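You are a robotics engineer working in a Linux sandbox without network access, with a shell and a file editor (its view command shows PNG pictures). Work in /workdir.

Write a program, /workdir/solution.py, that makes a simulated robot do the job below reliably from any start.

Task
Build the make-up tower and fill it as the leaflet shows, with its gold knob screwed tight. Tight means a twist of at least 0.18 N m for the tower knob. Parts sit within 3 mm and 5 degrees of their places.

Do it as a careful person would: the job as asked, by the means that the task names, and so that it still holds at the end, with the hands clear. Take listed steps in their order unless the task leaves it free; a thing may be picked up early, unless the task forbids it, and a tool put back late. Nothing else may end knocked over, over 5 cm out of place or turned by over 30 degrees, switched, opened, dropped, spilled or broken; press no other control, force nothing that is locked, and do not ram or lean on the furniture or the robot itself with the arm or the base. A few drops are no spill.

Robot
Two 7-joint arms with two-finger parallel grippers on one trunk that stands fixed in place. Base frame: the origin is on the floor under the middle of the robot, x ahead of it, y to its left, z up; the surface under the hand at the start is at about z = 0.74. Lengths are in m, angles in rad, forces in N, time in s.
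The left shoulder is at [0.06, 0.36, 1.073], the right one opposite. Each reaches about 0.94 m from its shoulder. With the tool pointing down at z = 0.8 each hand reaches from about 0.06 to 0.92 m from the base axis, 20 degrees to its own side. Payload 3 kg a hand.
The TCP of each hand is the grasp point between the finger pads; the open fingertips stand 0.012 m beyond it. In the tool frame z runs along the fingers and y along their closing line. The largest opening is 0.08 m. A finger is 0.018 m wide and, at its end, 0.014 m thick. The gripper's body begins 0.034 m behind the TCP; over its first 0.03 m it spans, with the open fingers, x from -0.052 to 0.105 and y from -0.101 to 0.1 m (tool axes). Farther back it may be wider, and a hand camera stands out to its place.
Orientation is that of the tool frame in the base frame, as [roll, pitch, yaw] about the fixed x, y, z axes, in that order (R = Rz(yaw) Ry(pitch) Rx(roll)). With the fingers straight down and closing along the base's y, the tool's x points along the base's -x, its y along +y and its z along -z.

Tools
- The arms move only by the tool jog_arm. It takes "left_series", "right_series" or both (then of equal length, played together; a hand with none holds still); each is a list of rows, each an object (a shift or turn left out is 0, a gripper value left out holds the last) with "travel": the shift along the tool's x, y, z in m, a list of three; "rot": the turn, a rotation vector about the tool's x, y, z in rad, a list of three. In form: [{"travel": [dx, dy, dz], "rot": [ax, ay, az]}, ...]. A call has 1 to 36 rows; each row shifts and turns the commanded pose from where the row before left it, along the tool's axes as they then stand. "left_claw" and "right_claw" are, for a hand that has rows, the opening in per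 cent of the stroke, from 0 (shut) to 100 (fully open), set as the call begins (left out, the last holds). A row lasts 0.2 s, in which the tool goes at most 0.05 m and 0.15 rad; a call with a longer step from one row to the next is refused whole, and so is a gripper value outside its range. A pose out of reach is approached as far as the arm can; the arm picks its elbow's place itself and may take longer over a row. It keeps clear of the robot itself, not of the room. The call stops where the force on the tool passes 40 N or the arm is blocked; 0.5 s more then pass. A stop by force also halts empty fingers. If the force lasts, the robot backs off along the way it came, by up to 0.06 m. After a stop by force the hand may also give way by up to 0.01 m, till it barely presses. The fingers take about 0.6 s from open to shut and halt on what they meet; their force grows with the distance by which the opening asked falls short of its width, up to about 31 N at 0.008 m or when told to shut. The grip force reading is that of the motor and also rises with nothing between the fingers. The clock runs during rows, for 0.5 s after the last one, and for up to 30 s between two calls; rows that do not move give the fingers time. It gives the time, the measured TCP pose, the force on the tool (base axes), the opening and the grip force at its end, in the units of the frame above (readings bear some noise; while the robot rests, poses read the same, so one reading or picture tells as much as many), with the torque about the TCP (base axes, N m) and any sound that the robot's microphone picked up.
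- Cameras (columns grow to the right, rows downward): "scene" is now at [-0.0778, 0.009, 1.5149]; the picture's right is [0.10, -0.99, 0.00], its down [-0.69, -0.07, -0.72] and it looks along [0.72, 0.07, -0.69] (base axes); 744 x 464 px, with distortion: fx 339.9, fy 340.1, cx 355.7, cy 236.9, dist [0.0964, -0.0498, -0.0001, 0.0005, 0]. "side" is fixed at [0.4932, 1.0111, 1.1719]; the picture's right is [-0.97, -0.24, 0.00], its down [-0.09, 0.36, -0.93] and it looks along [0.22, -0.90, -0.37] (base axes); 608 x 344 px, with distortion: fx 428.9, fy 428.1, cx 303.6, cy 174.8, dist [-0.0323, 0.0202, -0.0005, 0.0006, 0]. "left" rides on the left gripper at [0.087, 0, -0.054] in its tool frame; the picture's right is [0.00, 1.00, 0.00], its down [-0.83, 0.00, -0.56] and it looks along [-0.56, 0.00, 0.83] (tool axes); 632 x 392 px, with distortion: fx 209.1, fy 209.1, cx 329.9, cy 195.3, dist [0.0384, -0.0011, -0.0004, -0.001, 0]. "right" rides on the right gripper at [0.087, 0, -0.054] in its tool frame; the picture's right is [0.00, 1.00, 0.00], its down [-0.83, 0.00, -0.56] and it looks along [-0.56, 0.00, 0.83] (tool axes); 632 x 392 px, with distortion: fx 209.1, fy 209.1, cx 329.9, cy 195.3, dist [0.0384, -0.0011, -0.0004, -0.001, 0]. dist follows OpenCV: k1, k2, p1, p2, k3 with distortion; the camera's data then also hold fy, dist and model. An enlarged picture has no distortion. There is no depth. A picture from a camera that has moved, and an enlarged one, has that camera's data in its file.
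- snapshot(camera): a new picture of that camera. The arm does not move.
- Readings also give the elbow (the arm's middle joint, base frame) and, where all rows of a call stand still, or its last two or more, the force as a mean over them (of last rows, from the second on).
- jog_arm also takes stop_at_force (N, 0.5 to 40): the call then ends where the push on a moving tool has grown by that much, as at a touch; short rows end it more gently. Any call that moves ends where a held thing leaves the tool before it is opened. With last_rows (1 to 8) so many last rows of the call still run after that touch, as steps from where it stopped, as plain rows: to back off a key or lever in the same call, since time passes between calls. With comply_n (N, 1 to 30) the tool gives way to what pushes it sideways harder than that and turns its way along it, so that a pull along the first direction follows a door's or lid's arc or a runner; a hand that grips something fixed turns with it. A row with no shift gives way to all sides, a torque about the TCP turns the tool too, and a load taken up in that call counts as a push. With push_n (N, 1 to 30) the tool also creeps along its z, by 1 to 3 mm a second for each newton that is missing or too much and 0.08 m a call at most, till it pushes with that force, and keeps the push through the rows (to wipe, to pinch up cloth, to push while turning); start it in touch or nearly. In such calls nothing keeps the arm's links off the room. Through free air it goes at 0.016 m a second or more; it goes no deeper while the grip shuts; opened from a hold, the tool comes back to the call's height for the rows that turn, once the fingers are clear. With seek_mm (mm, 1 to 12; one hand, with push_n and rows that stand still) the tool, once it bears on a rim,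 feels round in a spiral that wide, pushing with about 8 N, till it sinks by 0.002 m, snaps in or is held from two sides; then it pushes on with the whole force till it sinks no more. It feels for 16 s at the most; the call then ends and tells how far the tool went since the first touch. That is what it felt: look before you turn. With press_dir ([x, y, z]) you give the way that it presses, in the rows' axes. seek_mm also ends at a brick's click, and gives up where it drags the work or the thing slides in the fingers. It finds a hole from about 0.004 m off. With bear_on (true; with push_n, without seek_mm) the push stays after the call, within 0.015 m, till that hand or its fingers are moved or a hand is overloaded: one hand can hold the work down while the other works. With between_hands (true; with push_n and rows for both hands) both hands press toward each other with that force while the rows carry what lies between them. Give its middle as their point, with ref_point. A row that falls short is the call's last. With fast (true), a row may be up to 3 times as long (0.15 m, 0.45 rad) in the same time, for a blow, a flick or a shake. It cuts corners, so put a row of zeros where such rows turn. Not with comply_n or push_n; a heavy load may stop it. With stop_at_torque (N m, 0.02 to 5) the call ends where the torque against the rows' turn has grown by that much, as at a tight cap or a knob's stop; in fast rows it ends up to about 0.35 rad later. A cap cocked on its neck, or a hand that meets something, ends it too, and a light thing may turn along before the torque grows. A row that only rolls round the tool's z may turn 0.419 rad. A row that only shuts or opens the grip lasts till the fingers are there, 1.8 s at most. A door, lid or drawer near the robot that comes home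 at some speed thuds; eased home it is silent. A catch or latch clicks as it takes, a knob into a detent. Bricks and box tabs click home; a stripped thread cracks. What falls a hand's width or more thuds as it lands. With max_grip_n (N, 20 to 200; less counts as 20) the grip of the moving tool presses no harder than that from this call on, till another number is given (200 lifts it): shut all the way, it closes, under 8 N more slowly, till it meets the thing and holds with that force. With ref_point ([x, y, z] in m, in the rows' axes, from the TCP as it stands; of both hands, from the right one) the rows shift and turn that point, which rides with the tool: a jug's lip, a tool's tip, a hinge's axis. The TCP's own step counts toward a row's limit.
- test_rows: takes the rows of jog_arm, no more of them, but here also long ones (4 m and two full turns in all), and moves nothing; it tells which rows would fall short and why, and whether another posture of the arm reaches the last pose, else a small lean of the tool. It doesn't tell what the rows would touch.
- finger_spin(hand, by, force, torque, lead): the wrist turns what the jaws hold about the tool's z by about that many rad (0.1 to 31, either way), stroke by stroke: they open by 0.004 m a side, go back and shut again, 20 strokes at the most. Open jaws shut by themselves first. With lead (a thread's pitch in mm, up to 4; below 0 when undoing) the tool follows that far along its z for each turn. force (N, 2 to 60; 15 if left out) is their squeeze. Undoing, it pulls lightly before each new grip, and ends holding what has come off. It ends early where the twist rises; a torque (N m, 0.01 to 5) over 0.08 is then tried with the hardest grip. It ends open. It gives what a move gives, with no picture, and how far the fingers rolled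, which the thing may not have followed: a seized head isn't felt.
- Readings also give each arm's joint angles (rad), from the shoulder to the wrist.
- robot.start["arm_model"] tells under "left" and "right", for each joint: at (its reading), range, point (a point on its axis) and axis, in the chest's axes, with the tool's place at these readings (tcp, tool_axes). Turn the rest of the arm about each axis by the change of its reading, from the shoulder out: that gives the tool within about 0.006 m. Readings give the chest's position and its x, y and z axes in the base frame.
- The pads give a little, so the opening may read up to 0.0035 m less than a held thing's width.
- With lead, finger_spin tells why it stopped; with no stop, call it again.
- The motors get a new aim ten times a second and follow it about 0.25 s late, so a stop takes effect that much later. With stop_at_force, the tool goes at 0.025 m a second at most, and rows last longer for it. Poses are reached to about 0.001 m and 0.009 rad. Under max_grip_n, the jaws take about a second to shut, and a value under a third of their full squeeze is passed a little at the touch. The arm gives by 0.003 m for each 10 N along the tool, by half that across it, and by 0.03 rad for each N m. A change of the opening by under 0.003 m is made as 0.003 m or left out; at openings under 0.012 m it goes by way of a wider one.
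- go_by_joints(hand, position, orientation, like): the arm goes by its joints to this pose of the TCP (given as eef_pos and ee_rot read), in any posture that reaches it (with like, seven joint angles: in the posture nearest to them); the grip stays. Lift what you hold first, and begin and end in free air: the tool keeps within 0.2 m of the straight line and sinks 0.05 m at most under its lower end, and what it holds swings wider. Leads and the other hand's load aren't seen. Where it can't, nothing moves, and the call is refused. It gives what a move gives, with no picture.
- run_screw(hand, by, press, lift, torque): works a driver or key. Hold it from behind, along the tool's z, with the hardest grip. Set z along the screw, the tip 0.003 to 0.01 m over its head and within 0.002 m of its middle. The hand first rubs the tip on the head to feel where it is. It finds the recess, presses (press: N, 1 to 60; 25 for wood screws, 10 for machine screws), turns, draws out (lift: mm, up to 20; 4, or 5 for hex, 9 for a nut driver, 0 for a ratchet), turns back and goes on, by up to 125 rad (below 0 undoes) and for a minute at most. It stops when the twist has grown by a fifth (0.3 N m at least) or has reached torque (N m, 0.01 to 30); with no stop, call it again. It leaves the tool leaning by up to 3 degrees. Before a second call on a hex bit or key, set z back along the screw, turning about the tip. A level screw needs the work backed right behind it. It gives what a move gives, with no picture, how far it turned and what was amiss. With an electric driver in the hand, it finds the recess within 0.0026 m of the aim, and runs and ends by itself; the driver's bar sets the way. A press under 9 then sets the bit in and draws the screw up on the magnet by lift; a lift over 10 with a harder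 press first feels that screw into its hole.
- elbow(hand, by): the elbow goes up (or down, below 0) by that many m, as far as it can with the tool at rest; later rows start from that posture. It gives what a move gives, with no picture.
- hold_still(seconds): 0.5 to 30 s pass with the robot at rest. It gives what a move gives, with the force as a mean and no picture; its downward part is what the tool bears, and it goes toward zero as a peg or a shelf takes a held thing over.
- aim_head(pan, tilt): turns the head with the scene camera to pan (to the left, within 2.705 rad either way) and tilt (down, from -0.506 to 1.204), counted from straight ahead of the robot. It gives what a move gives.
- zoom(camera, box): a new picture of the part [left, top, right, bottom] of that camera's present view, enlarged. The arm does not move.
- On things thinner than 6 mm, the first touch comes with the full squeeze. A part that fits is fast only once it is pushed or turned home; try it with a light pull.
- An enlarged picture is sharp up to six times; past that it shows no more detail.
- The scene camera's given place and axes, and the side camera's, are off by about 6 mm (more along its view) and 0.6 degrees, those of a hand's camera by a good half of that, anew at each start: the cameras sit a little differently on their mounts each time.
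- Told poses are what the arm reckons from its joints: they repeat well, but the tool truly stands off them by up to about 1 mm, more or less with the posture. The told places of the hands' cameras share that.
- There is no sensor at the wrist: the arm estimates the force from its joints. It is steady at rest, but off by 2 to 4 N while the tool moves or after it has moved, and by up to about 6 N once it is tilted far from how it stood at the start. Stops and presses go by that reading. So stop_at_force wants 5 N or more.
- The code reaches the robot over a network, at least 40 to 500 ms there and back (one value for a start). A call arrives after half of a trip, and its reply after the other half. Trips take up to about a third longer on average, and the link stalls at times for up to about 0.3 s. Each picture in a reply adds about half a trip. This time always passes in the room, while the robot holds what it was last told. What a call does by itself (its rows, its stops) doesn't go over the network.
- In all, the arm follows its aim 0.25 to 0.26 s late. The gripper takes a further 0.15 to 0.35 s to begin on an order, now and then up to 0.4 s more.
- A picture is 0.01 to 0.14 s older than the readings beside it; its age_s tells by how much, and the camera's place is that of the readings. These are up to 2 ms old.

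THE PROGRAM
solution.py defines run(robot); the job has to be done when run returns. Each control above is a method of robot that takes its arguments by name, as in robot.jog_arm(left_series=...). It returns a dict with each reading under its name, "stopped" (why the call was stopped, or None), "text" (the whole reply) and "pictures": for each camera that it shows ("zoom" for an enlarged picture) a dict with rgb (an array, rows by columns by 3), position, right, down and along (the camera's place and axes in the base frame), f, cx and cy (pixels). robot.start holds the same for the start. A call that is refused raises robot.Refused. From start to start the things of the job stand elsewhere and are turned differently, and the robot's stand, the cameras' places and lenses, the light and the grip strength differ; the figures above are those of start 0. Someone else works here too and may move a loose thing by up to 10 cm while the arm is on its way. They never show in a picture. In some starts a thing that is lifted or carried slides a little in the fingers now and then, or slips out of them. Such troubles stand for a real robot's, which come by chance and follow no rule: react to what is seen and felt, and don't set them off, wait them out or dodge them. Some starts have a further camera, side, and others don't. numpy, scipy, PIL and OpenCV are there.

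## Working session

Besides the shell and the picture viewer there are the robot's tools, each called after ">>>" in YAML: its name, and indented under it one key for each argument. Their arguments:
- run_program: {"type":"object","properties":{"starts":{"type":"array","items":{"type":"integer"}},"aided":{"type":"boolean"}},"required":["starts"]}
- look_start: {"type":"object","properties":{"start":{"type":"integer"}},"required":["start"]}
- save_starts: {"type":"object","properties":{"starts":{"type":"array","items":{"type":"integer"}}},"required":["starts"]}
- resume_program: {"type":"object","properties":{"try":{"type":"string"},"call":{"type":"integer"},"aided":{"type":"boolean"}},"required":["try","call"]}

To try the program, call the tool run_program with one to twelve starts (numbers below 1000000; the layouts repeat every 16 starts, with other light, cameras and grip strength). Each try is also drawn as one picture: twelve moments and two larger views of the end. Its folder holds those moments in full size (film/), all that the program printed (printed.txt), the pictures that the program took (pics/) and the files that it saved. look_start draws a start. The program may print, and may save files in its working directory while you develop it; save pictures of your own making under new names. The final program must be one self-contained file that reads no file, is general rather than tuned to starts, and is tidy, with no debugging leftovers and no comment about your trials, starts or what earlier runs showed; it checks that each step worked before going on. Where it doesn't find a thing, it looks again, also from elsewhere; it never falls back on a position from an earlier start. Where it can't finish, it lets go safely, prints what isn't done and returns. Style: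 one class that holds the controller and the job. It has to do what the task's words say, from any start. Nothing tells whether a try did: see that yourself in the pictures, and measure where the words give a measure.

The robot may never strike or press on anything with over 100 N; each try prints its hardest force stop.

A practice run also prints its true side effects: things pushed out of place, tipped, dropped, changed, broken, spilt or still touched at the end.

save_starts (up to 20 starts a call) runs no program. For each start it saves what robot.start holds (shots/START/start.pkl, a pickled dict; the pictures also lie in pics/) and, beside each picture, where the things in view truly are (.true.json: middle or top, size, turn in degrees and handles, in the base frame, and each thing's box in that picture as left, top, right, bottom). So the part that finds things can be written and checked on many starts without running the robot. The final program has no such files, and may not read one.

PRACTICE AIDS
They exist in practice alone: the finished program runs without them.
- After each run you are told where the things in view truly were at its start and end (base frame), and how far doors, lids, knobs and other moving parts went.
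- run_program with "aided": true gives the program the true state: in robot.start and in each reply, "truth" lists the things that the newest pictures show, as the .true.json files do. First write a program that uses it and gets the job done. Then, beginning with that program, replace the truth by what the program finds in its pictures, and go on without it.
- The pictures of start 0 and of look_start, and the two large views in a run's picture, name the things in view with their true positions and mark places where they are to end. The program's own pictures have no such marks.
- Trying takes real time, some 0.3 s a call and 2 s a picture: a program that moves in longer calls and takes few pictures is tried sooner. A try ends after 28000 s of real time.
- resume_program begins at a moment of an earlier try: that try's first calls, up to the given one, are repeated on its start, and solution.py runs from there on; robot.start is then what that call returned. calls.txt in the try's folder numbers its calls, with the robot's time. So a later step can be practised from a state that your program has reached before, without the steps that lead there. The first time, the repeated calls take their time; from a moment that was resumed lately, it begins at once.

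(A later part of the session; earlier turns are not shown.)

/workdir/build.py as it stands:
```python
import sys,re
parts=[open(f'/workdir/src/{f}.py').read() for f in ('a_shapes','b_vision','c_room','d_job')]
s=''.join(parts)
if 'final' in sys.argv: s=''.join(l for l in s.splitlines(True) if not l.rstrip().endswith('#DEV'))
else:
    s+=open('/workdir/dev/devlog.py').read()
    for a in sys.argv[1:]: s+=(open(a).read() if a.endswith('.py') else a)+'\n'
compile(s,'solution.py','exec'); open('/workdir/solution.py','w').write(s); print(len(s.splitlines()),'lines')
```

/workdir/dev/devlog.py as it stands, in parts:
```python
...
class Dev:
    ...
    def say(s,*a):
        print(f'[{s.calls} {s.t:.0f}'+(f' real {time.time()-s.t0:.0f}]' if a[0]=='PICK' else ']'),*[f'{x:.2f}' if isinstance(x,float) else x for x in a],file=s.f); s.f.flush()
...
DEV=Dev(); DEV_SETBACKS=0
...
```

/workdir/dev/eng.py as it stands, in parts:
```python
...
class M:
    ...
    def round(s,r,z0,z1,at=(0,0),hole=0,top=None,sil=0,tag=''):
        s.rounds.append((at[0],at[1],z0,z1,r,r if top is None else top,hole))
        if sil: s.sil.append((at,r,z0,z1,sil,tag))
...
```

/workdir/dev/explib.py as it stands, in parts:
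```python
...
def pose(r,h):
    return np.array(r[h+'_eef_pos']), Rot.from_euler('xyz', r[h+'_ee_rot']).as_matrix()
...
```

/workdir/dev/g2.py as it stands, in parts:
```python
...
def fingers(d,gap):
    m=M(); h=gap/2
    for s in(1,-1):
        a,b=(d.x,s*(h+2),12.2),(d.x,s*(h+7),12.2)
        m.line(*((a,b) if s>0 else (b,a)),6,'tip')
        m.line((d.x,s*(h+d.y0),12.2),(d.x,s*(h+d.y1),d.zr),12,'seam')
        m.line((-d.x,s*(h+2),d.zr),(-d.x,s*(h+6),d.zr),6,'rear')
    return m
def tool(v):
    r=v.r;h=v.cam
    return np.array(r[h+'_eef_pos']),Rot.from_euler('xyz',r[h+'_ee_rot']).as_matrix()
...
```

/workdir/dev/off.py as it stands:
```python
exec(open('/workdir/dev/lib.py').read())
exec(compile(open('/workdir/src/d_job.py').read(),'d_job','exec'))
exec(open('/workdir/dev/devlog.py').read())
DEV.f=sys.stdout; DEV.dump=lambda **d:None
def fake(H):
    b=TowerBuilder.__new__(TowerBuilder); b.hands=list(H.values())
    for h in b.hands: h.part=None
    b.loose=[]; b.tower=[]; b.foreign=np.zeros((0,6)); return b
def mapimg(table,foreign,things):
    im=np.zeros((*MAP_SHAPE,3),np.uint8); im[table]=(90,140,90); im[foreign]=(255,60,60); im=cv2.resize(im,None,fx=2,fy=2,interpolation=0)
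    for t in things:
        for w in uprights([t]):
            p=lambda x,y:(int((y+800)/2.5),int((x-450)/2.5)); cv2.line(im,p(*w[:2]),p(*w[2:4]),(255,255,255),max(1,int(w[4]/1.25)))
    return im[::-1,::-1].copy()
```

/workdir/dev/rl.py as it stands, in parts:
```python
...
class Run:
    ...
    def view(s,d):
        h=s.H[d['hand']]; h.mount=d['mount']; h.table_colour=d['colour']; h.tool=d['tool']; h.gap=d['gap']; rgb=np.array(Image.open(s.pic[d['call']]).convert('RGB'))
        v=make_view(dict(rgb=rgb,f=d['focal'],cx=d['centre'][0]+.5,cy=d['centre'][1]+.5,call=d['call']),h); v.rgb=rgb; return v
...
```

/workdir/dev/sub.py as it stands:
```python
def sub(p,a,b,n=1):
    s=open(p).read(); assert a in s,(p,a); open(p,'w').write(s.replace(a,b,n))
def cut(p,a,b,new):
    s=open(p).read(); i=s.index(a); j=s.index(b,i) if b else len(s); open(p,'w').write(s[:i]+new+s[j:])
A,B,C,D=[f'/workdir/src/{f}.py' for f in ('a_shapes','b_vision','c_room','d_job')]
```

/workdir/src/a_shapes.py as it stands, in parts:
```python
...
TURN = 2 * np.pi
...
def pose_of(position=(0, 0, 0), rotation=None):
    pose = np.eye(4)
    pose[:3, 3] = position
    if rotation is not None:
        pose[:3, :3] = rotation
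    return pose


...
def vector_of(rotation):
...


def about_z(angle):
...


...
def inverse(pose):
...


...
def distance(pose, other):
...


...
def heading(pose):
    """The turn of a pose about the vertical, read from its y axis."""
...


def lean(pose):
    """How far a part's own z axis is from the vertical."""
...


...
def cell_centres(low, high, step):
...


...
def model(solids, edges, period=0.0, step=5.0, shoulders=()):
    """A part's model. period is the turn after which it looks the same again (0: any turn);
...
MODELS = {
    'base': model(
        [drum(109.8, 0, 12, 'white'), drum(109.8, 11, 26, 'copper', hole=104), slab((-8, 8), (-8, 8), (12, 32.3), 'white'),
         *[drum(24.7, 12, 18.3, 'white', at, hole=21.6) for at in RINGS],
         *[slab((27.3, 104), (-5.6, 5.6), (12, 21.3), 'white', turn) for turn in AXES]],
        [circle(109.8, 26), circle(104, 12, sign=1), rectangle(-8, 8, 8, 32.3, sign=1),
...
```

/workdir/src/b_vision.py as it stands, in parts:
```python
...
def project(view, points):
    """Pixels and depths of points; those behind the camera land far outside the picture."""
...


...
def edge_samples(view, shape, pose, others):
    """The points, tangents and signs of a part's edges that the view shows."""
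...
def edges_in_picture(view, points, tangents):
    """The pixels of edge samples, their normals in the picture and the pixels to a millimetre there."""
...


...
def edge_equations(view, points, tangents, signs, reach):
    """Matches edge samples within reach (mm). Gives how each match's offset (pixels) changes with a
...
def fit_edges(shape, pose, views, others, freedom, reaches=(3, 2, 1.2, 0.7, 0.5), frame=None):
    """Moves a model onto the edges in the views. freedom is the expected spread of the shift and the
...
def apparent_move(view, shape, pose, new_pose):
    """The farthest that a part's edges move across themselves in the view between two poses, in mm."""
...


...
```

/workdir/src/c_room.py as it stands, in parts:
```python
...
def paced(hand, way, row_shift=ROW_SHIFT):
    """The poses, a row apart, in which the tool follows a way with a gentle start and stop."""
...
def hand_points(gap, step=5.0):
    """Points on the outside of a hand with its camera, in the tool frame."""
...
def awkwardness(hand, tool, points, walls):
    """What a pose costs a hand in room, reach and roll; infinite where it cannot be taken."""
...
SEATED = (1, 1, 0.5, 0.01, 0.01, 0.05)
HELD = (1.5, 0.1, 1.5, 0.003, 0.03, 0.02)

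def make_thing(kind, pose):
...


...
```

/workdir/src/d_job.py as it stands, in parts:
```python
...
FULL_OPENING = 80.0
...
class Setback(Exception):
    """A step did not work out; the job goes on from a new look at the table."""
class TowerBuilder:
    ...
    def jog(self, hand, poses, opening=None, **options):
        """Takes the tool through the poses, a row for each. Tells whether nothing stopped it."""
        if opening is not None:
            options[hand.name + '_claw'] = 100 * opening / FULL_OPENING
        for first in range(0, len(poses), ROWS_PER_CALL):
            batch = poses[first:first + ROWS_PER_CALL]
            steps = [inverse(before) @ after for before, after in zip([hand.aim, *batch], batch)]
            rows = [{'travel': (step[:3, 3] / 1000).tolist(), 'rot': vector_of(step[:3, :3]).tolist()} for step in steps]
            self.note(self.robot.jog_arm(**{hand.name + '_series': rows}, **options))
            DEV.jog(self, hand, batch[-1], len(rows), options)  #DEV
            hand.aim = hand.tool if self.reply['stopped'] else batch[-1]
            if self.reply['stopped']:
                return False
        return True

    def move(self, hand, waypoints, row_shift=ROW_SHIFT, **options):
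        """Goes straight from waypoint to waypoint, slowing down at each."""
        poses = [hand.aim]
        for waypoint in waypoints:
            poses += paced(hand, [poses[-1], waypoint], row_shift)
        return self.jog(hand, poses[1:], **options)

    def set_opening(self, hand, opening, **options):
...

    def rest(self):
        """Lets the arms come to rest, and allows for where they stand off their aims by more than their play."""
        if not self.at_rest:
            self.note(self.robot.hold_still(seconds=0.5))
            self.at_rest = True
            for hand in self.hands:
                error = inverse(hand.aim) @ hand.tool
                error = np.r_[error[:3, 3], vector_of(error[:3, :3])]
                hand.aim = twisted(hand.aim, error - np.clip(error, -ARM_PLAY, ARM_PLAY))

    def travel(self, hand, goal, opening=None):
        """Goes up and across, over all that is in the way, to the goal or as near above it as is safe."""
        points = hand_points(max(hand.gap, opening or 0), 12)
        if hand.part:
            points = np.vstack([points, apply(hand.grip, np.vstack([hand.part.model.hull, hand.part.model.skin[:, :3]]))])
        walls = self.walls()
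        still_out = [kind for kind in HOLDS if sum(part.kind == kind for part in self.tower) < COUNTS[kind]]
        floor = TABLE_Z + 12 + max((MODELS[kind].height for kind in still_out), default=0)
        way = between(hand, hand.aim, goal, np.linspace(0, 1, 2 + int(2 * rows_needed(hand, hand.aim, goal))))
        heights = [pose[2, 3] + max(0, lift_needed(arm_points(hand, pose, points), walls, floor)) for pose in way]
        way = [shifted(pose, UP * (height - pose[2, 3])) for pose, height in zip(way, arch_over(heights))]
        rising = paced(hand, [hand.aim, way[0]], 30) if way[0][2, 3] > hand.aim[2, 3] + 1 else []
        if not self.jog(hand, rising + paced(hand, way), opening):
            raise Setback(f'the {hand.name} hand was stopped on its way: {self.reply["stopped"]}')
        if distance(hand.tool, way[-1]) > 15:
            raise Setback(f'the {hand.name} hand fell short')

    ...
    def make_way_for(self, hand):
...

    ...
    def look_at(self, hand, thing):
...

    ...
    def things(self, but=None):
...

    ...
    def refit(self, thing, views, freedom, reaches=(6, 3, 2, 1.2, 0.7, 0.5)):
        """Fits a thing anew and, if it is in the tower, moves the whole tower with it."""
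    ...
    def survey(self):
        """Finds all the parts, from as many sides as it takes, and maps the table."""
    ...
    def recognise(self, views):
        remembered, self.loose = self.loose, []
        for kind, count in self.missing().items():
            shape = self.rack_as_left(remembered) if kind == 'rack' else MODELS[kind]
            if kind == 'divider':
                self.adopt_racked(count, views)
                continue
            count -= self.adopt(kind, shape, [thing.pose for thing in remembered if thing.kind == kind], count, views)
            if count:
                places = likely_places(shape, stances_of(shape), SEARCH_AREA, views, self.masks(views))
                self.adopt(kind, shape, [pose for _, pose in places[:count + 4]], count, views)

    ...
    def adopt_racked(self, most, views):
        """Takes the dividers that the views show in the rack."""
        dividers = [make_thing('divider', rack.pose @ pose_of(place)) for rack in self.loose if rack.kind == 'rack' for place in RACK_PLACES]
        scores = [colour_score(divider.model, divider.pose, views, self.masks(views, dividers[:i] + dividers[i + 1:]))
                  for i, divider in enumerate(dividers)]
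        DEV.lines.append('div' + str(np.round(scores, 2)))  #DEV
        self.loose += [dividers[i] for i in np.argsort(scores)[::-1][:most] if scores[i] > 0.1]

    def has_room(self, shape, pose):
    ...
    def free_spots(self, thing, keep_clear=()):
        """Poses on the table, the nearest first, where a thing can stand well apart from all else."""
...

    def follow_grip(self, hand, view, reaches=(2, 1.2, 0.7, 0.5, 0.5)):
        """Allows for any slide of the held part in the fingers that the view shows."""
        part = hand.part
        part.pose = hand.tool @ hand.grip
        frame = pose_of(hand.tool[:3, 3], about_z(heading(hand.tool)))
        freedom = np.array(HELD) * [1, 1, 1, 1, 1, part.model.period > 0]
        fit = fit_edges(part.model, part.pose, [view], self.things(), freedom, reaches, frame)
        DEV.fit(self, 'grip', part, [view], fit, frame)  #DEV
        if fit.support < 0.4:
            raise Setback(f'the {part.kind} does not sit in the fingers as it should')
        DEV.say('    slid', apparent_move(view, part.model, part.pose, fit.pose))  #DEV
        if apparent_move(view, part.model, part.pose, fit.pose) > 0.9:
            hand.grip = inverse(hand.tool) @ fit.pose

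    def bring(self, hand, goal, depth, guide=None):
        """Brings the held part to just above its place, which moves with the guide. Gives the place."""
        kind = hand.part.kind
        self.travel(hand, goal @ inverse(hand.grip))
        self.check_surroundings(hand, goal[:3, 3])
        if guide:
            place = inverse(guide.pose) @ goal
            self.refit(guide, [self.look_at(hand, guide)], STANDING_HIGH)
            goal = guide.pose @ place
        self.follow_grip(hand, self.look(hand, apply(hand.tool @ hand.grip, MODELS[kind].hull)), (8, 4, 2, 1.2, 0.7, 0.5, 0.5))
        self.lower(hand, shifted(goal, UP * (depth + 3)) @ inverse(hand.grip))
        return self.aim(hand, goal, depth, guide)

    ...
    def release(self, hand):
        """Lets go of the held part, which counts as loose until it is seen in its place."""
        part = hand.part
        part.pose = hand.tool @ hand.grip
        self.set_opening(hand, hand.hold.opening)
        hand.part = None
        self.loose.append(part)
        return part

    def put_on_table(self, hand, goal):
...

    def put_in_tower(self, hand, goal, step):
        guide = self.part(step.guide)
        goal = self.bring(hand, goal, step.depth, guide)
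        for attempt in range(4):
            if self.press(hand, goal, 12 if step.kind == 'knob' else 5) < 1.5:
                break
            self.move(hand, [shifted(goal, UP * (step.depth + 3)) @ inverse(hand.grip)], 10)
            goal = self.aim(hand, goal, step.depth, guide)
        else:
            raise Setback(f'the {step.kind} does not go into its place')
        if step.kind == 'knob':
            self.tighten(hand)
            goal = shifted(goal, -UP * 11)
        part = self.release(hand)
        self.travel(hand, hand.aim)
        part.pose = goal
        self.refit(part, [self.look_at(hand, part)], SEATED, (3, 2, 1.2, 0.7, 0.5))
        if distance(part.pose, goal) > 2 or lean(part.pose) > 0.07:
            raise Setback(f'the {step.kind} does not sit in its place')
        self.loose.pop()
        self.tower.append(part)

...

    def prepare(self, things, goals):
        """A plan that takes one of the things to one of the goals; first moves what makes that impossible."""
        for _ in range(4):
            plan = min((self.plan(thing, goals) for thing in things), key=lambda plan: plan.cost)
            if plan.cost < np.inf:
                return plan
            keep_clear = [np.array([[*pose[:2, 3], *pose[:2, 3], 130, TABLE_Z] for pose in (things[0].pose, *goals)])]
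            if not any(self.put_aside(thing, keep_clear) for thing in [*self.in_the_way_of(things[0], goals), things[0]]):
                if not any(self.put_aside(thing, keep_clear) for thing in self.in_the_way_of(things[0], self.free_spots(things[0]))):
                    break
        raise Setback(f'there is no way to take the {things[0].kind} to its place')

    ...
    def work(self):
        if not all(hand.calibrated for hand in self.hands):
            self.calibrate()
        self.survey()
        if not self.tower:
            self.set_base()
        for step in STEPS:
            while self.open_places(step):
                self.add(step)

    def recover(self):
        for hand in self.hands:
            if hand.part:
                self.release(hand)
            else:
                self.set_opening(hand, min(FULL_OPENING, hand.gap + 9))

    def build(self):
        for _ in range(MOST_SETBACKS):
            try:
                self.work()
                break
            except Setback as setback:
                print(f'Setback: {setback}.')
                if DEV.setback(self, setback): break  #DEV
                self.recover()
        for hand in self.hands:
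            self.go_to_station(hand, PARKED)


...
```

```bash
cd /workdir; cat > /tmp/v.py <<'E'
exec(open('/workdir/dev/rl.py').read())
HELD=(0.03,0.1,2,0.003,0.03,0.02)
for r in ('014_start2','014_start3','014_start5'):
    R=Run(r); last=None
    for e in R.L:
        if e['tag']!='grip': continue
        v=R.view(e['views'][0]); m=MODELS[e['kind']]
        if last is None or last[0]!=e['kind'] or e['before'][2,3]<750 and e['call']>last[2]+12: last=(e['kind'],inverse(v.tool)@e['before'],e['call']); continue
        p=v.tool@last[1]; fr=pose_of(v.tool[:3,3],about_z(heading(v.tool))); out=[]
        if e['kind']=='pot' and r!='014_start5': continue
        for re in ((1.2,.7,.5),(8,4,2,1.2,.7,.5,.5)):
            f=fit_edges(m,p,[v],[make_thing(*o) for o in e['others']],np.array(HELD)*[1,1,1,1,1,m.period>0],re,fr)
            out+=[((f.pose-p)[:3,3]@fr[:3,:3]).round(1),(1000*vector_of(f.pose[:3,:3]@p[:3,:3].T)@fr[:3,:3]).round(),round(f.support,2),round(apparent_move(v,m,p,f.pose),2),'|']
        if e['kind']=='divider':
            P,T,s=edge_samples(v,m,p,[]); c=np.abs(T@p[:3,1])>.9; g,off,w,h=edge_equations(v,P[c],T[c],s[c],2); out+=[(off*project(v,P[c])[1]/v.focal*np.sign(edges_in_picture(v,P[c],T[c])[1][:,1]))[2::5].round(2)]
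        print(r[-2:],e['call'],e['kind'][:3],*out)
E
python /tmp/v.py
```

```text
t2 88 bas [ 0.2 -0.   0. ] [-2. -2. -0.] 0.63 0.4 | [ 0.3 -0.1 -0.1] [-4. -4. -1.] 0.68 0.96 |
t2 91 bas [ 0.2 -0.1  0.1] [-2. -3. -0.] 0.6 0.49 | [ 0.3 -0.1 -0.1] [-4. -7. -0.] 0.64 0.98 |
t2 230 div [-1.  -0.1  2.3] [ 1. 29.  3.] 1.0 0.66 | [-1.1 -0.1  2.4] [ 1. 32.  3.] 1.0 0.66 | [0.7]
t2 233 div [-1.1 -0.2  2.3] [-0. 33.  2.] 1.0 0.7 | [-6.6 -0.1 -1.9] [ -2. 188.   4.] 0.85 3.11 | [0.74]
t2 262 div [-1.4 -0.1  2.9] [ 2. 41.  0.] 1.0 0.77 | [-1.4 -0.1  2.9] [ 2. 40. -1.] 1.0 0.79 | [0.84]
t2 265 div [-2.2 -0.   1.3] [ 1. 64.  3.] 0.99 0.37 | [-2.3 -0.   1.4] [ 2. 64.  3.] 0.99 0.37 | [-0.39]
t2 270 div [-2.2 -0.1  1.9] [ 3. 64. -1.] 0.98 0.19 | [-1.2 -0.1  3. ] [ 4. 33. -2.] 1.0 0.76 | [0.79]
t2 275 div [-1.2 -0.   2.4] [ 3. 35. -1.] 0.97 0.47 | [-1.3 -0.   2.5] [ 4. 37. -1.] 0.97 0.47 | [0.49]
t2 280 div [-1.2 -0.2  2.9] [ 1. 33.  0.] 0.98 0.69 | [-1.2 -0.2  3. ] [ 1. 34.  0.] 0.98 0.7 | [0.75]
t2 285 div [-2.2 -0.2  2.9] [ 1. 62. -1.] 0.98 0.24 | [-2.2 -0.1  2.9] [ 1. 64. -1.] 0.98 0.22 | [0.21]
t3 88 bot [ 0.2 -0.8  0.2] [-14.  -4.   0.] 0.93 0.79 | [ 0.2 -0.9  0.2] [-16.  -3.   0.] 0.94 0.9 |
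t3 91 bot [ 0.2 -0.6  0.2] [-12.  -4.   0.] 0.95 0.65 | [ 0.2 -0.8  0.2] [-14.  -4.   0.] 0.97 0.78 |
t3 113 bas [-0.  -0.1  0.1] [-0. -0.  3.] 0.65 0.35 | [-0.  -0.1  0.1] [-0. -0.  3.] 0.67 0.41 |
t3 116 bas [-0.  -0.1  0. ] [-0. -0.  2.] 0.66 0.33 | [-0.  -0.1  0.1] [-1. -0.  3.] 0.67 0.4 |
t3 258 div [ 0.  -0.1 -0.1] [-2. -0. -2.] 0.85 0.1 | [ 0.  -0.1 -0. ] [-2. -0. -2.] 0.85 0.11 | [ 0.57 -0.59]
t3 261 div [-0.1 -0.1  0.3] [-2.  4. -1.] 0.82 0.22 | [-0.9 -0.1  0.8] [-1. 26.  4.] 0.86 0.23 | [0.26 0.19]
t5 61 bas [ 0.1  0.  -0.1] [ 1. -2. -0.] 0.68 0.33 | [ 0.   0.  -0.2] [ 2. -1. -1.] 0.67 0.47 |
t5 64 bas [ 0.   0.  -0.1] [ 1. -2. -0.] 0.69 0.3 | [ 0.   0.  -0.2] [ 1. -2. -0.] 0.67 0.41 |
t5 90 pot [-0.2  0.1  0.1] [ 1.  7. -0.] 0.63 0.24 | [-0.2  0.8  0.1] [ 4.  6. -0.] 0.8 0.83 |
t5 93 pot [-0.1  0.   0.2] [ 0.  4. -0.] 0.57 0.24 | [-0.1  0.8  0.2] [ 7.  2. -0.] 0.67 0.78 |
t5 118 pot [ 0.  -0.2  0.1] [-5.  1.  0.] 0.63 0.17 | [0.1 0.6 0.1] [ 4. -1. -0.] 0.77 0.64 |
t5 121 pot [-0.  -0.2  0.1] [-5.  1.  0.] 0.67 0.22 | [0.  0.6 0.1] [ 5.  1. -0.] 0.67 0.61 |
t5 147 pot [-0.  -0.1  0. ] [4. 2. 0.] 0.71 0.3 | [-0.1 -0.4  0. ] [3. 2. 0.] 0.8 0.55 |
t5 150 pot [-0.1 -0.2 -0. ] [3. 2. 0.] 0.73 0.29 | [-0.1 -0.3 -0. ] [3. 2. 0.] 0.73 0.39 |
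t5 176 pot [-0.1 -0.3  0.1] [0. 2. 0.] 0.66 0.35 | [-0.  -0.5  0.1] [-1.  2.  0.] 0.77 0.5 |
t5 179 pot [-0.1 -0.2  0.1] [0. 2. 0.] 0.68 0.23 | [-0.   0.7  0.1] [ 5.  1. -0.] 0.79 0.69 |
t5 206 div [-2.5 -0.2  2.1] [-1. 69. -3.] 0.99 0.3 | [-2.6 -0.2  2.1] [-1. 72. -3.] 0.99 0.3 | [0.53 0.32]
t5 209 div [-1.9 -0.   1.5] [-0. 51.  0.] 0.99 0.16 | [-5.4  0.  -3.2] [ -0. 149.   1.] 0.87 8.36 | [-0.36  0.34]
t5 214 div [-2.   0.   1.5] [ 0. 55.  2.] 1.0 0.13 | [-0.5  0.1  3.4] [ 0. 13.  3.] 1.0 3.5 | [-0.06  0.42]
t5 219 div [-2.4 -0.   1.7] [-1. 68.  0.] 0.94 0.15 | [-1.4 -0.3  3.1] [-3. 40. -6.] 0.97 2.4 | [-0.9  0. ]
```

```bash
cd /workdir; cat > /tmp/e.py <<'E'
exec(open('/workdir/dev/sub.py').read())
sub(C,"HELD = (1.5, 0.1, 1.5, 0.003, 0.03, 0.02)","HELD = (0.1, 0.1, 2, 0.003, 0.03, 0.02)")
cut(D,"    def follow_grip(","    def bring(",'''    def follow_grip(self, hand, view):
        """Allows for any slide of the held part in the fingers. A divider shows only its edge, which tells too little."""
        part = hand.part
        part.pose = hand.tool @ hand.grip
        frame = pose_of(hand.tool[:3, 3], about_z(heading(hand.tool)))
        freedom = np.array(HELD) * [1, 1, 1, 1, 1, part.model.period > 0]
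        fit, slid = (fit_edges(part.model, part.pose, [view], self.things(), freedom, reaches, frame)
                     for reaches in ((1.2, 0.7, 0.5), (10, 5, 2, 1.2, 0.7, 0.5, 0.5)))
        DEV.fit(self, 'grip', part, [view], slid, frame); DEV.say('    near', fit.support, 'moved', apparent_move(view, part.model, part.pose, slid.pose))  #DEV
        if part.kind == 'divider':
            return
        if max(fit.support, slid.support) < 0.4:
            raise Setback(f'the {part.kind} does not sit in the fingers as it should')
        if slid.support > fit.support + 0.05 and apparent_move(view, part.model, part.pose, slid.pose) > 1:
            hand.grip = inverse(hand.tool) @ slid.pose
            DEV.say('  SLID', part.kind)  #DEV

''')
sub(D,"MODELS[kind].hull)), (8, 4, 2, 1.2, 0.7, 0.5, 0.5))","MODELS[kind].hull)))")
sub(D,"""        self.refit(part, [self.look_at(hand, part)], SEATED, (3, 2, 1.2, 0.7, 0.5))
        if distance(part.pose, goal) > 2 or lean(part.pose) > 0.07:
""","""        view = self.look_at(hand, part)
        self.refit(part, [view], SEATED, (2, 1.2, 0.7, 0.5))
        if step.kind == 'divider':
            part.pose = goal
        if distance(part.pose, goal) > 2.5 or lean(part.pose) > 0.07:
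""")
sub(D,"""        if not self.jog(hand, rising + paced(hand, way), opening):
""","""        if not self.jog(hand, rising + paced(hand, way), opening):
""")
sub(D,"""            hand.aim = hand.tool if self.reply['stopped'] else batch[-1]
""","""            hand.aim = hand.tool if self.reply['stopped'] else batch[-1]
            self.check_hold()
""")
sub(D,"    def move(self, hand, waypoints",'''    def check_hold(self):
        for hand in self.hands:
            if hand.part and (hand.gap < hand.hold.width - 4.5 or hand.gap < 1.5 or 'left the tool' in (self.reply['stopped'] or '')):
                part, hand.part = hand.part, None
                raise Setback(f'the {part.kind} has slipped out of the fingers')

    def move(self, hand, waypoints''')
sub(D,"            self.at_rest = True\n","            self.at_rest = True\n            self.check_hold()\n")
sub(D,"""        self.set_opening(hand, hand.hold.opening)
        hand.part = None
""","""        hand.part = None
        self.set_opening(hand, hand.hold.opening)
""")
sub(D,"""        self.survey()
        if not self.tower:""","""        self.survey()
        for hand in self.hands:
            if hand.part:
                self.put_down(hand)
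        if not self.tower:""")
cut(D,"    def recover(self","    def build(",'''    def recover(self):
        for hand in self.hands:
            if not hand.part and hand.gap < FULL_OPENING - 5:
                self.set_opening(hand, min(FULL_OPENING, hand.gap + 9))

''')
sub(D,"    def prepare(self",'''    def put_down(self, hand):
        """Stands the held part on a free spot, from where it is taken anew."""
        part, points, walls = hand.part, hand_points(hand.hold.opening), self.walls()
        part.pose = hand.tool @ hand.grip
        goals = [spot @ pose_of(rotation=about_z(turn)) for spot in self.free_spots(part) for turn in cell_centres(0, TURN, 0.25)]
        self.make_way_for(hand)
        self.put_on_table(hand, min(goals, key=lambda goal: awkwardness(hand, goal @ inverse(hand.grip), points, walls)))

    def prepare(self''')
sub(D,"for attempt in range(4):","for _ in range(3):")
sub(D,"            if kind == 'divider':\n                self.adopt_racked(count, views)\n                continue\n","            if kind == 'divider':\n                count -= self.adopt_racked(count, views)\n")
sub(D,"""        self.loose += [dividers[i] for i in np.argsort(scores)[::-1][:most] if scores[i] > 0.1]
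""","""        seen = [dividers[i] for i in np.argsort(scores)[::-1][:most] if scores[i] > 0.08]
        self.loose += seen
        return len(seen)
""")
sub(D,'''"""Takes the dividers that the views show in the rack."""''','''"""Takes the dividers that the views show in the rack. Gives their number."""''')
E
python /tmp/e.py; python build.py 'DEV_SETBACKS=2'
```

```text
1592 lines
```

>>> run_program:
  starts: [0,1,2,3,5,8]
  aided: true

```text
start 0: the program ran to its end; ended at 899 s after 603 calls; force stops 0; side effects: none; picture: runs/015_start0/film.png
truly, at the start (base frame, m): tower base middle [0.778, 0.111, 0.757], turned -89.0 degrees; cream pot middle [0.895, 0.514, 0.76], turned 74.0 degrees; divider middle [0.633, 0.514, 0.771], turned -2.0 degrees; cream pot middle [0.612, 0.227, 0.76], turned -6.0 degrees; divider middle [0.632, 0.479, 0.771], turned -2.0 degrees; cream pot middle [0.606, 0.093, 0.76], turned -17.0 degrees; divider middle [0.631, 0.444, 0.771], turned -2.0 degrees; cream pot middle [0.71, 0.329, 0.76], turned -41.0 degrees; divider middle [0.629, 0.409, 0.771], turned -2.0 degrees; tower column middle [0.656, -0.261, 0.784], turned -144.0 degrees; large tier middle [0.855, 0.354, 0.791], turned -90.0 degrees; small tier middle [0.935, -0.248, 0.755], turned -4.0 degrees; serum bottle middle [0.835, -0.312, 0.767], turned -13.0 degrees; black lipstick middle [0.696, -0.347, 0.774], turned -21.0 degrees; serum bottle middle [0.682, -0.106, 0.767], turned 134.0 degrees; black lipstick middle [0.661, -0.045, 0.774], turned 106.0 degrees
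truly, at the end (base frame, m): tower base middle [0.658, 0.057, 0.757], turned -90.0 degrees; cream pot middle [0.705, 0.01, 0.772], turned -47.0 degrees; divider middle [0.658, 0.123, 0.775], turned -90.0 degrees; cream pot middle [0.61, 0.104, 0.772], turned -20.0 degrees; divider middle [0.658, -0.01, 0.775], turned -90.0 degrees; cream pot middle [0.703, 0.104, 0.772], turned -4.0 degrees; divider middle [0.592, 0.057, 0.775], turned 0.0 degrees; cream pot middle [0.611, 0.011, 0.772], turned -86.0 degrees; divider middle [0.723, 0.057, 0.775], turned 0.0 degrees; tower column middle [0.658, 0.057, 0.796], turned -180.0 degrees; large tier middle [0.658, 0.057, 0.873], turned -180.0 degrees; small tier middle [0.658, 0.057, 0.899], turned 90.0 degrees; serum bottle middle [0.704, 0.104, 0.854], turned 32.0 degrees; black lipstick middle [0.696, -0.347, 0.774], turned -21.0 degrees; serum bottle middle [0.611, 0.01, 0.854], turned 90.0 degrees; black lipstick middle [0.763, -0.097, 0.774], turned 92.0 degrees
Setback: the pot is not where it was.
Setback: the large tier is not where it was.
Setback: there is no way to take the knob to its place.

start 1: the program ran to its end; ended at 993 s after 618 calls; force stops 0; side effects: none; picture: runs/015_start1/film.png
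truly, at the start (base frame, m): tower base middle [0.768, -0.069, 0.757], turned -82.0 degrees; cream pot middle [0.716, 0.444, 0.76], turned 173.0 degrees; divider middle [0.65, 0.369, 0.771], turned 1.0 degrees; cream pot middle [0.597, -0.025, 0.76], turned -159.0 degrees; divider middle [0.651, 0.334, 0.771], turned 1.0 degrees; cream pot middle [0.786, 0.105, 0.76], turned -99.0 degrees; divider middle [0.651, 0.299, 0.771], turned 1.0 degrees; cream pot middle [0.681, 0.144, 0.76], turned -35.0 degrees; divider middle [0.651, 0.264, 0.771], turned 1.0 degrees; tower column middle [0.72, -0.31, 0.784], turned -96.0 degrees; large tier middle [0.828, 0.237, 0.791], turned -89.0 degrees; small tier middle [0.698, -0.547, 0.755], turned 108.0 degrees; serum bottle middle [0.652, -0.382, 0.767], turned -75.0 degrees; black lipstick middle [0.612, -0.149, 0.774], turned 37.0 degrees; serum bottle middle [0.706, -0.375, 0.767], turned -108.0 degrees; black lipstick middle [0.807, -0.245, 0.774], turned -179.0 degrees
truly, at the end (base frame, m): tower base middle [0.668, -0.013, 0.757], turned -90.0 degrees; cream pot middle [0.621, -0.059, 0.772], turned 174.0 degrees; divider middle [0.668, -0.079, 0.775], turned -90.0 degrees; cream pot middle [0.714, 0.034, 0.772], turned -158.0 degrees; divider middle [0.668, 0.053, 0.775], turned -90.0 degrees; cream pot middle [0.714, -0.059, 0.772], turned -113.0 degrees; divider middle [0.601, -0.014, 0.775], turned 0.0 degrees; cream pot middle [0.621, 0.033, 0.772], turned -49.0 degrees; divider middle [0.733, -0.013, 0.775], turned 0.0 degrees; tower column middle [0.668, -0.013, 0.796], turned -89.0 degrees; large tier middle [0.668, -0.013, 0.874], turned -89.0 degrees; small tier middle [0.698, -0.547, 0.755], turned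 108.0 degrees; serum bottle middle [0.713, 0.034, 0.854], turned -120.0 degrees; black lipstick middle [0.612, -0.149, 0.774], turned 37.0 degrees; serum bottle middle [0.715, -0.06, 0.854], turned -153.0 degrees; black lipstick middle [0.807, -0.245, 0.774], turned -179.0 degrees
Setback: the bottle does not sit in its place.
Setback: there is no way to take the bottle to its place.
Setback: there is no way to take the bottle to its place.

start 2: the program ran to its end; ended at 733 s after 456 calls; force stops 0; side effects: none; picture: runs/015_start2/film.png
truly, at the start (base frame, m): tower base middle [0.76, 0.053, 0.757], turned -78.0 degrees; cream pot middle [0.586, 0.017, 0.76], turned 168.0 degrees; divider middle [0.655, 0.51, 0.771], turned 15.0 degrees; cream pot middle [0.586, 0.16, 0.76], turned -4.0 degrees; divider middle [0.664, 0.476, 0.771], turned 15.0 degrees; cream pot middle [0.652, 0.307, 0.76], turned -98.0 degrees; divider middle [0.673, 0.442, 0.771], turned 15.0 degrees; cream pot middle [0.662, 0.234, 0.76], turned -74.0 degrees; divider middle [0.682, 0.408, 0.771], turned 15.0 degrees; tower column middle [0.783, -0.332, 0.784], turned -59.0 degrees; large tier middle [0.855, 0.305, 0.791], turned -93.0 degrees; small tier middle [0.903, -0.192, 0.755], turned 82.0 degrees; serum bottle middle [0.656, -0.147, 0.767], turned 36.0 degrees; black lipstick middle [0.732, -0.312, 0.774], turned 25.0 degrees; serum bottle middle [0.783, -0.396, 0.767], turned 172.0 degrees; black lipstick middle [0.58, -0.077, 0.774], turned 152.0 degrees
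truly, at the end (base frame, m): tower base middle [0.673, 0.033, 0.757], turned 0.0 degrees; cream pot middle [0.72, -0.014, 0.772], turned -161.0 degrees; divider middle [0.673, 0.099, 0.775], turned -90.0 degrees; cream pot middle [0.627, -0.014, 0.772], turned -18.0 degrees; divider middle [0.674, -0.032, 0.775], turned -90.0 degrees; cream pot middle [0.626, 0.079, 0.772], turned -129.0 degrees; divider middle [0.608, 0.032, 0.775], turned 0.0 degrees; cream pot middle [0.719, 0.08, 0.772], turned -88.0 degrees; divider middle [0.738, 0.033, 0.775], turned 0.0 degrees; tower column middle [0.674, 0.033, 0.796], turned 0.0 degrees; large tier middle [0.674, 0.033, 0.874], turned -180.0 degrees; small tier middle [0.903, -0.192, 0.755], turned 82.0 degrees; serum bottle middle [0.656, -0.147, 0.767], turned 36.0 degrees; black lipstick middle [0.732, -0.312, 0.774], turned 25.0 degrees; serum bottle middle [0.626, 0.08, 0.854], turned -144.0 degrees; black lipstick middle [0.58, -0.077, 0.774], turned 152.0 degrees
Setback: the base is not where it was.
Setback: the base is not where it was.
Setback: the bottle does not sit in its place.

start 3: the program ran to its end; ended at 597 s after 408 calls; force stops 0; side effects: none; picture: runs/015_start3/film.png
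truly, at the start (base frame, m): tower base middle [0.778, -0.075, 0.757], turned -105.0 degrees; cream pot middle [0.777, 0.319, 0.76], turned -102.0 degrees; divider middle [0.676, 0.34, 0.771], turned 6.0 degrees; cream pot middle [0.6, 0.169, 0.76], turned -113.0 degrees; divider middle [0.68, 0.305, 0.771], turned 6.0 degrees; cream pot middle [0.585, 0.266, 0.76], turned -91.0 degrees; divider middle [0.683, 0.271, 0.771], turned 6.0 degrees; cream pot middle [0.677, 0.11, 0.76], turned -44.0 degrees; divider middle [0.686, 0.236, 0.771], turned 6.0 degrees; tower column middle [0.689, -0.501, 0.784], turned 34.0 degrees; large tier middle [0.846, 0.178, 0.791], turned -88.0 degrees; small tier middle [0.808, -0.331, 0.755], turned -177.0 degrees; serum bottle middle [0.683, -0.325, 0.767], turned 155.0 degrees; black lipstick middle [0.62, -0.409, 0.774], turned 161.0 degrees; serum bottle middle [0.615, -0.358, 0.767], turned -83.0 degrees; black lipstick middle [0.741, -0.426, 0.774], turned 40.0 degrees
truly, at the end (base frame, m): tower base middle [0.668, -0.012, 0.757], turned -90.0 degrees; cream pot middle [0.62, 0.034, 0.772], turned -161.0 degrees; divider middle [0.667, -0.078, 0.775], turned -90.0 degrees; cream pot middle [0.715, -0.059, 0.772], turned -128.0 degrees; divider middle [0.602, -0.012, 0.775], turned 0.0 degrees; cream pot middle [0.621, -0.058, 0.772], turned -152.0 degrees; divider middle [0.668, 0.054, 0.775], turned -90.0 degrees; cream pot middle [0.714, 0.034, 0.772], turned -43.0 degrees; divider middle [0.782, 0.362, 0.763], turned 0.0 degrees; tower column middle [0.689, -0.501, 0.784], turned 34.0 degrees; large tier middle [0.846, 0.178, 0.791], turned -88.0 degrees; small tier middle [0.808, -0.331, 0.755], turned -177.0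 degrees; serum bottle middle [0.683, -0.325, 0.767], turned 155.0 degrees; black lipstick middle [0.62, -0.409, 0.774], turned 161.0 degrees; serum bottle middle [0.615, -0.358, 0.767], turned -83.0 degrees; black lipstick middle [0.741, -0.426, 0.774], turned 40.0 degrees
Setback: the pot is not where it was.
Setback: the base is not where it was.
Setback: there is no way to take the divider to its place.

start 5: the program ran to its end; ended at 752 s after 493 calls; force stops 0; side effects: none; picture: runs/015_start5/film.png
truly, at the start (base frame, m): tower base middle [0.663, 0.01, 0.757], turned -130.0 degrees; cream pot middle [0.878, 0.152, 0.76], turned 44.0 degrees; divider middle [0.617, 0.35, 0.771], turned 3.0 degrees; cream pot middle [0.898, 0.279, 0.76], turned -115.0 degrees; divider middle [0.618, 0.315, 0.771], turned 3.0 degrees; cream pot middle [0.744, 0.25, 0.76], turned -111.0 degrees; divider middle [0.62, 0.28, 0.771], turned 3.0 degrees; cream pot middle [0.663, 0.537, 0.76], turned -134.0 degrees; divider middle [0.622, 0.245, 0.771], turned 3.0 degrees; tower column middle [0.658, -0.276, 0.784], turned -14.0 degrees; large tier middle [0.832, 0.429, 0.791], turned 171.0 degrees; small tier middle [0.845, -0.253, 0.755], turned -99.0 degrees; serum bottle middle [0.725, -0.338, 0.767], turned -159.0 degrees; black lipstick middle [0.599, -0.336, 0.774], turned -121.0 degrees; serum bottle middle [0.854, -0.488, 0.767], turned 14.0 degrees; black lipstick middle [0.62, -0.182, 0.774], turned -80.0 degrees
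truly, at the end (base frame, m): tower base middle [0.662, -0.003, 0.757], turned -90.0 degrees; cream pot middle [0.615, 0.044, 0.772], turned -1.0 degrees; divider middle [0.662, 0.064, 0.775], turned -90.0 degrees; cream pot middle [0.709, -0.049, 0.772], turned -160.0 degrees; divider middle [0.662, -0.068, 0.775], turned -90.0 degrees; cream pot middle [0.616, -0.049, 0.772], turned -142.0 degrees; divider middle [0.727, -0.002, 0.775], turned 0.0 degrees; cream pot middle [0.709, 0.044, 0.772], turned -178.0 degrees; divider middle [0.596, -0.003, 0.775], turned 0.0 degrees; tower column middle [0.662, -0.003, 0.796], turned 0.0 degrees; large tier middle [0.662, -0.003, 0.874], turned 90.0 degrees; small tier middle [0.845, -0.253, 0.755], turned -99.0 degrees; serum bottle middle [0.725, -0.338, 0.767], turned -159.0 degrees; black lipstick middle [0.599, -0.336, 0.774], turned -121.0 degrees; serum bottle middle [0.802, -0.358, 0.767], turned 66.0 degrees; black lipstick middle [0.62, -0.182, 0.774], turned -80.0 degrees
Setback: the bottle does not sit in its place.
Setback: the bottle is not where it was.
Setback: there is no way to take the bottle to its place.

start 8: the program ran to its end; ended at 819 s after 489 calls; force stops 0; side effects: none; picture: runs/015_start8/film.png
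truly, at the start (base frame, m): tower base middle [0.82, -0.022, 0.757], turned -94.0 degrees; cream pot middle [0.696, 0.205, 0.76], turned -13.0 degrees; divider middle [0.671, 0.401, 0.771], turned 1.0 degrees; cream pot middle [0.65, 0.075, 0.76], turned 74.0 degrees; divider middle [0.672, 0.366, 0.771], turned 1.0 degrees; cream pot middle [0.804, 0.39, 0.76], turned 43.0 degrees; divider middle [0.672, 0.331, 0.771], turned 1.0 degrees; cream pot middle [0.628, -0.06, 0.76], turned -58.0 degrees; divider middle [0.673, 0.296, 0.771], turned 1.0 degrees; tower column middle [0.648, -0.354, 0.784], turned -28.0 degrees; large tier middle [0.84, 0.245, 0.791], turned -90.0 degrees; small tier middle [0.944, -0.297, 0.755], turned -86.0 degrees; serum bottle middle [0.624, -0.27, 0.767], turned -66.0 degrees; black lipstick middle [0.711, -0.253, 0.774], turned -134.0 degrees; serum bottle middle [0.666, -0.17, 0.767], turned -135.0 degrees; black lipstick middle [0.872, -0.466, 0.774], turned -132.0 degrees
truly, at the end (base frame, m): tower base middle [0.668, 0.018, 0.757], turned 0.0 degrees; cream pot middle [0.623, -0.028, 0.772], turned -59.0 degrees; divider middle [0.669, 0.084, 0.775], turned -90.0 degrees; cream pot middle [0.715, -0.028, 0.772], turned 102.0 degrees; divider middle [0.734, 0.018, 0.775], turned 0.0 degrees; cream pot middle [0.715, 0.065, 0.772], turned 12.0 degrees; divider middle [0.668, -0.048, 0.775], turned -90.0 degrees; cream pot middle [0.622, 0.065, 0.772], turned -90.0 degrees; divider middle [0.602, 0.018, 0.775], turned 0.0 degrees; tower column middle [0.668, 0.018, 0.796], turned -1.0 degrees; large tier middle [0.668, 0.018, 0.873], turned -2.0 degrees; small tier middle [0.944, -0.297, 0.755], turned -86.0 degrees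; serum bottle middle [0.623, 0.066, 0.854], turned -23.0 degrees; black lipstick middle [0.711, -0.253, 0.774], turned -134.0 degrees; serum bottle middle [0.62, -0.028, 0.854], turned -16.0 degrees; black lipstick middle [0.872, -0.466, 0.774], turned -132.0 degrees
Setback: the base is not where it was.
Setback: the base is not where it was.
Setback: the bottle does not sit in its place.
```

```bash
cd /workdir; cat > dev/dg.py <<'E'
import sys,glob,re
for d in sorted(glob.glob(f'/workdir/runs/{sys.argv[1]}*')):
    L=open(d+'/log.txt').read().splitlines(); out=[]
    for i,l in enumerate(L):
        c=l[1:].split()[0]
        if ' PICK ' in l: m=re.search(r'PICK (\w+)( tier)? (\w).*tilt (\S+)',l); out.append(f' {m[1][:3]}{m[3].upper()}'+(f'~{float(m[4]):.1f}' if float(m[4])>.05 else ''))
        elif ' PRESS ' in l:
            z=float(re.search(r'PRESS [a-z ]+\[([^\]]*)\]',l)[1].split()[2]); out.append(f'({z:.1f})' if abs(z)>.8 else '.')
        elif 'SLID' in l: out.append(f'<SLID@{c}>')
        elif 'SETBACK' in l: out.append('\n    '+re.sub(' +',' ',L[i-1])[:130]+'\n  !'+l[:140]+'\n')
        elif ' survey ' in l and not l.endswith('{}'): out.append(' ?'+l[l.index('missing')+8:].replace("'",''))
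        elif '] spin' in l or '] NOTE' in l: out.append('\n    '+l[:int(sys.argv[2]) if len(sys.argv)>2 else 200]+'\n')
    print(d.split('/')[-1],''.join(out))
E
python dev/dg.py 015
```

```text
015_start0  potL. lipR. basL. potL. potL
    [137 233] refit pot d [-5.78 0.32 0.91] [ 0. -0. 0.] z 741.11 sup 0.11 105
  ![137 233] SETBACK the pot is not where it was
 potL. potL. potL~0.4. divL. divL. divL. divL. colR. larL~0.2. botR(-3.4) botR(-3.0) botR(-3.4) botR(-3.0) smaR~0.8. knoR
    [493 748] refit large tier d [2.33 2.46 2.09] [ 3. -9. 13.] z 822.95 sup 0.22 405
  ![493 748] SETBACK the large tier is not where it was
. knoR. knoR. knoR. knoR.
    [602 896] refit knob d [ 0.35 0.31 -1.67] [-0. -2. -0.] z 738.33 sup 0.98 54
  ![602 896] SETBACK there is no way to take the knob to its place

015_start1  potL. basR. potL. potL. potL. potL~0.2. divL. divL. divL(0.8) divL. colR. larL. botR(-3.8) botR(-3.2)
    [373 538] refit bottle d [-0.45 -0.01 -0.85] [-2. 2. -0.] z 827.06 sup 0.95 151
  ![373 538] SETBACK the bottle does not sit in its place
 ?{bottle: 1} ?{bottle: 1} ?{bottle: 1} ?{bottle: 1} botR. botR. botR. botR.
    [495 768] refit bottle d [-0.29 -0.16 0.21] [ 1. -1. 0.] z 740.21 sup 0.98 166
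  ![495 768] SETBACK there is no way to take the bottle to its place
 ?{bottle: 1} ?{bottle: 1} ?{bottle: 1} ?{bottle: 1} botR. botR. botR. botR.
    [617 989] refit bottle d [-1.08 0.52 0.25] [ 1. -1. 0.] z 740.25 sup 0.96 167
  ![617 989] SETBACK there is no way to take the bottle to its place

015_start2  potR. basL
    [73 134] refit base d [2.41 2.78 0.53] [ 1. -0. 7.] z 740.67 sup 0.09 402
  ![73 134] SETBACK the base is not where it was
 basR~0.4. potL. potL. potL. potR. divL. divL. divL(1.1) divL. colR. larL~0.2
    [334 526] refit base d [-0.24 0.24 0.18] [0. 0. 1.] z 739.99 sup 0.86 7
  ![334 526] SETBACK the base is not where it was
 ?{rack: 1} ?{rack: 1, knob: 1} ?{rack: 1, knob: 1} ?{rack: 1}. larL. botR(-4.0) botR(-3.5)
    [455 727] refit bottle d [ 0.12 0.02 -0.58] [-2. 2. 0.] z 827.07 sup 0.92 150
  ![455 727] SETBACK the bottle does not sit in its place

015_start3  potL
    [50 93] refit pot d [2.7 1.5 1.21] [ 0. -0. -0.] z 741.15 sup 0.24 102
  ![50 93] SETBACK the pot is not where it was
 potL. botR. basR
    [111 186] refit base d [ 0.27 -1.11 -0.22] [-1. 0. 2.] z 739.53 sup 0.27 453
  ![111 186] SETBACK the base is not where it was
 basR. potR. potL. potL. potL. divL. divL. divL~0.2. divL. divL. divL. divL.
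    [407 594] refit divider d [-0.82 -0.05 0.12] [-3. -0. 4.] z 740.12 sup 0.91 94
  ![407 594] SETBACK there is no way to take the divider to its place

015_start5  basR. potL. potL. potL~0.4. potL~0.4. divL(9.5)(0.8) divL(1.1) divL. divL(1.0) colR. larL. botR(-3.5) botR(-3.9)
    [357 504] refit bottle d [-0.46 -0.47 1.32] [ 1. -8. 0.] z 829.25 sup 0.97 90
  ![357 504] SETBACK the bottle does not sit in its place
 botL~0.2
    [370 524] refit bottle d [0. 0. 0.] [-0. 0. -0.] z 829.25 sup 0.00 0
  ![370 524] SETBACK the bottle is not where it was
 ?{bottle: 1} ?{bottle: 1} ?{bottle: 1} ?{bottle: 1} botR~0.2. botR. botR. botR.
    [492 749] refit bottle d [-0.98 0.84 0.31] [ 1. -1. -0.] z 740.31 sup 0.96 167
  ![492 749] SETBACK there is no way to take the bottle to its place

015_start8  potL. potR. basR~0.4. potL. potR. potL<SLID@170>. potL. divL(0.9) divL. divL. divL. colR. larL~0.2
    [338 572] refit base d [-0.43 0.59 0.23] [0. 0. 0.] z 740.09 sup 0.82 11
  ![338 572] SETBACK the base is not where it was
. larL~0.2
    [372 630] refit base d [-0.53 0.97 -0. ] [ 0. -0. -0.] z 739.86 sup 1.00 9
  ![372 630] SETBACK the base is not where it was
. larL~0.2. botR(-4.2) botR(-3.5) botR(-3.2)
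    [488 814] refit bottle d [-0.2 -0.11 0.11] [-2. 5. -0.] z 828.51 sup 0.95 157
  ![488 814] SETBACK the bottle does not sit in its place
```

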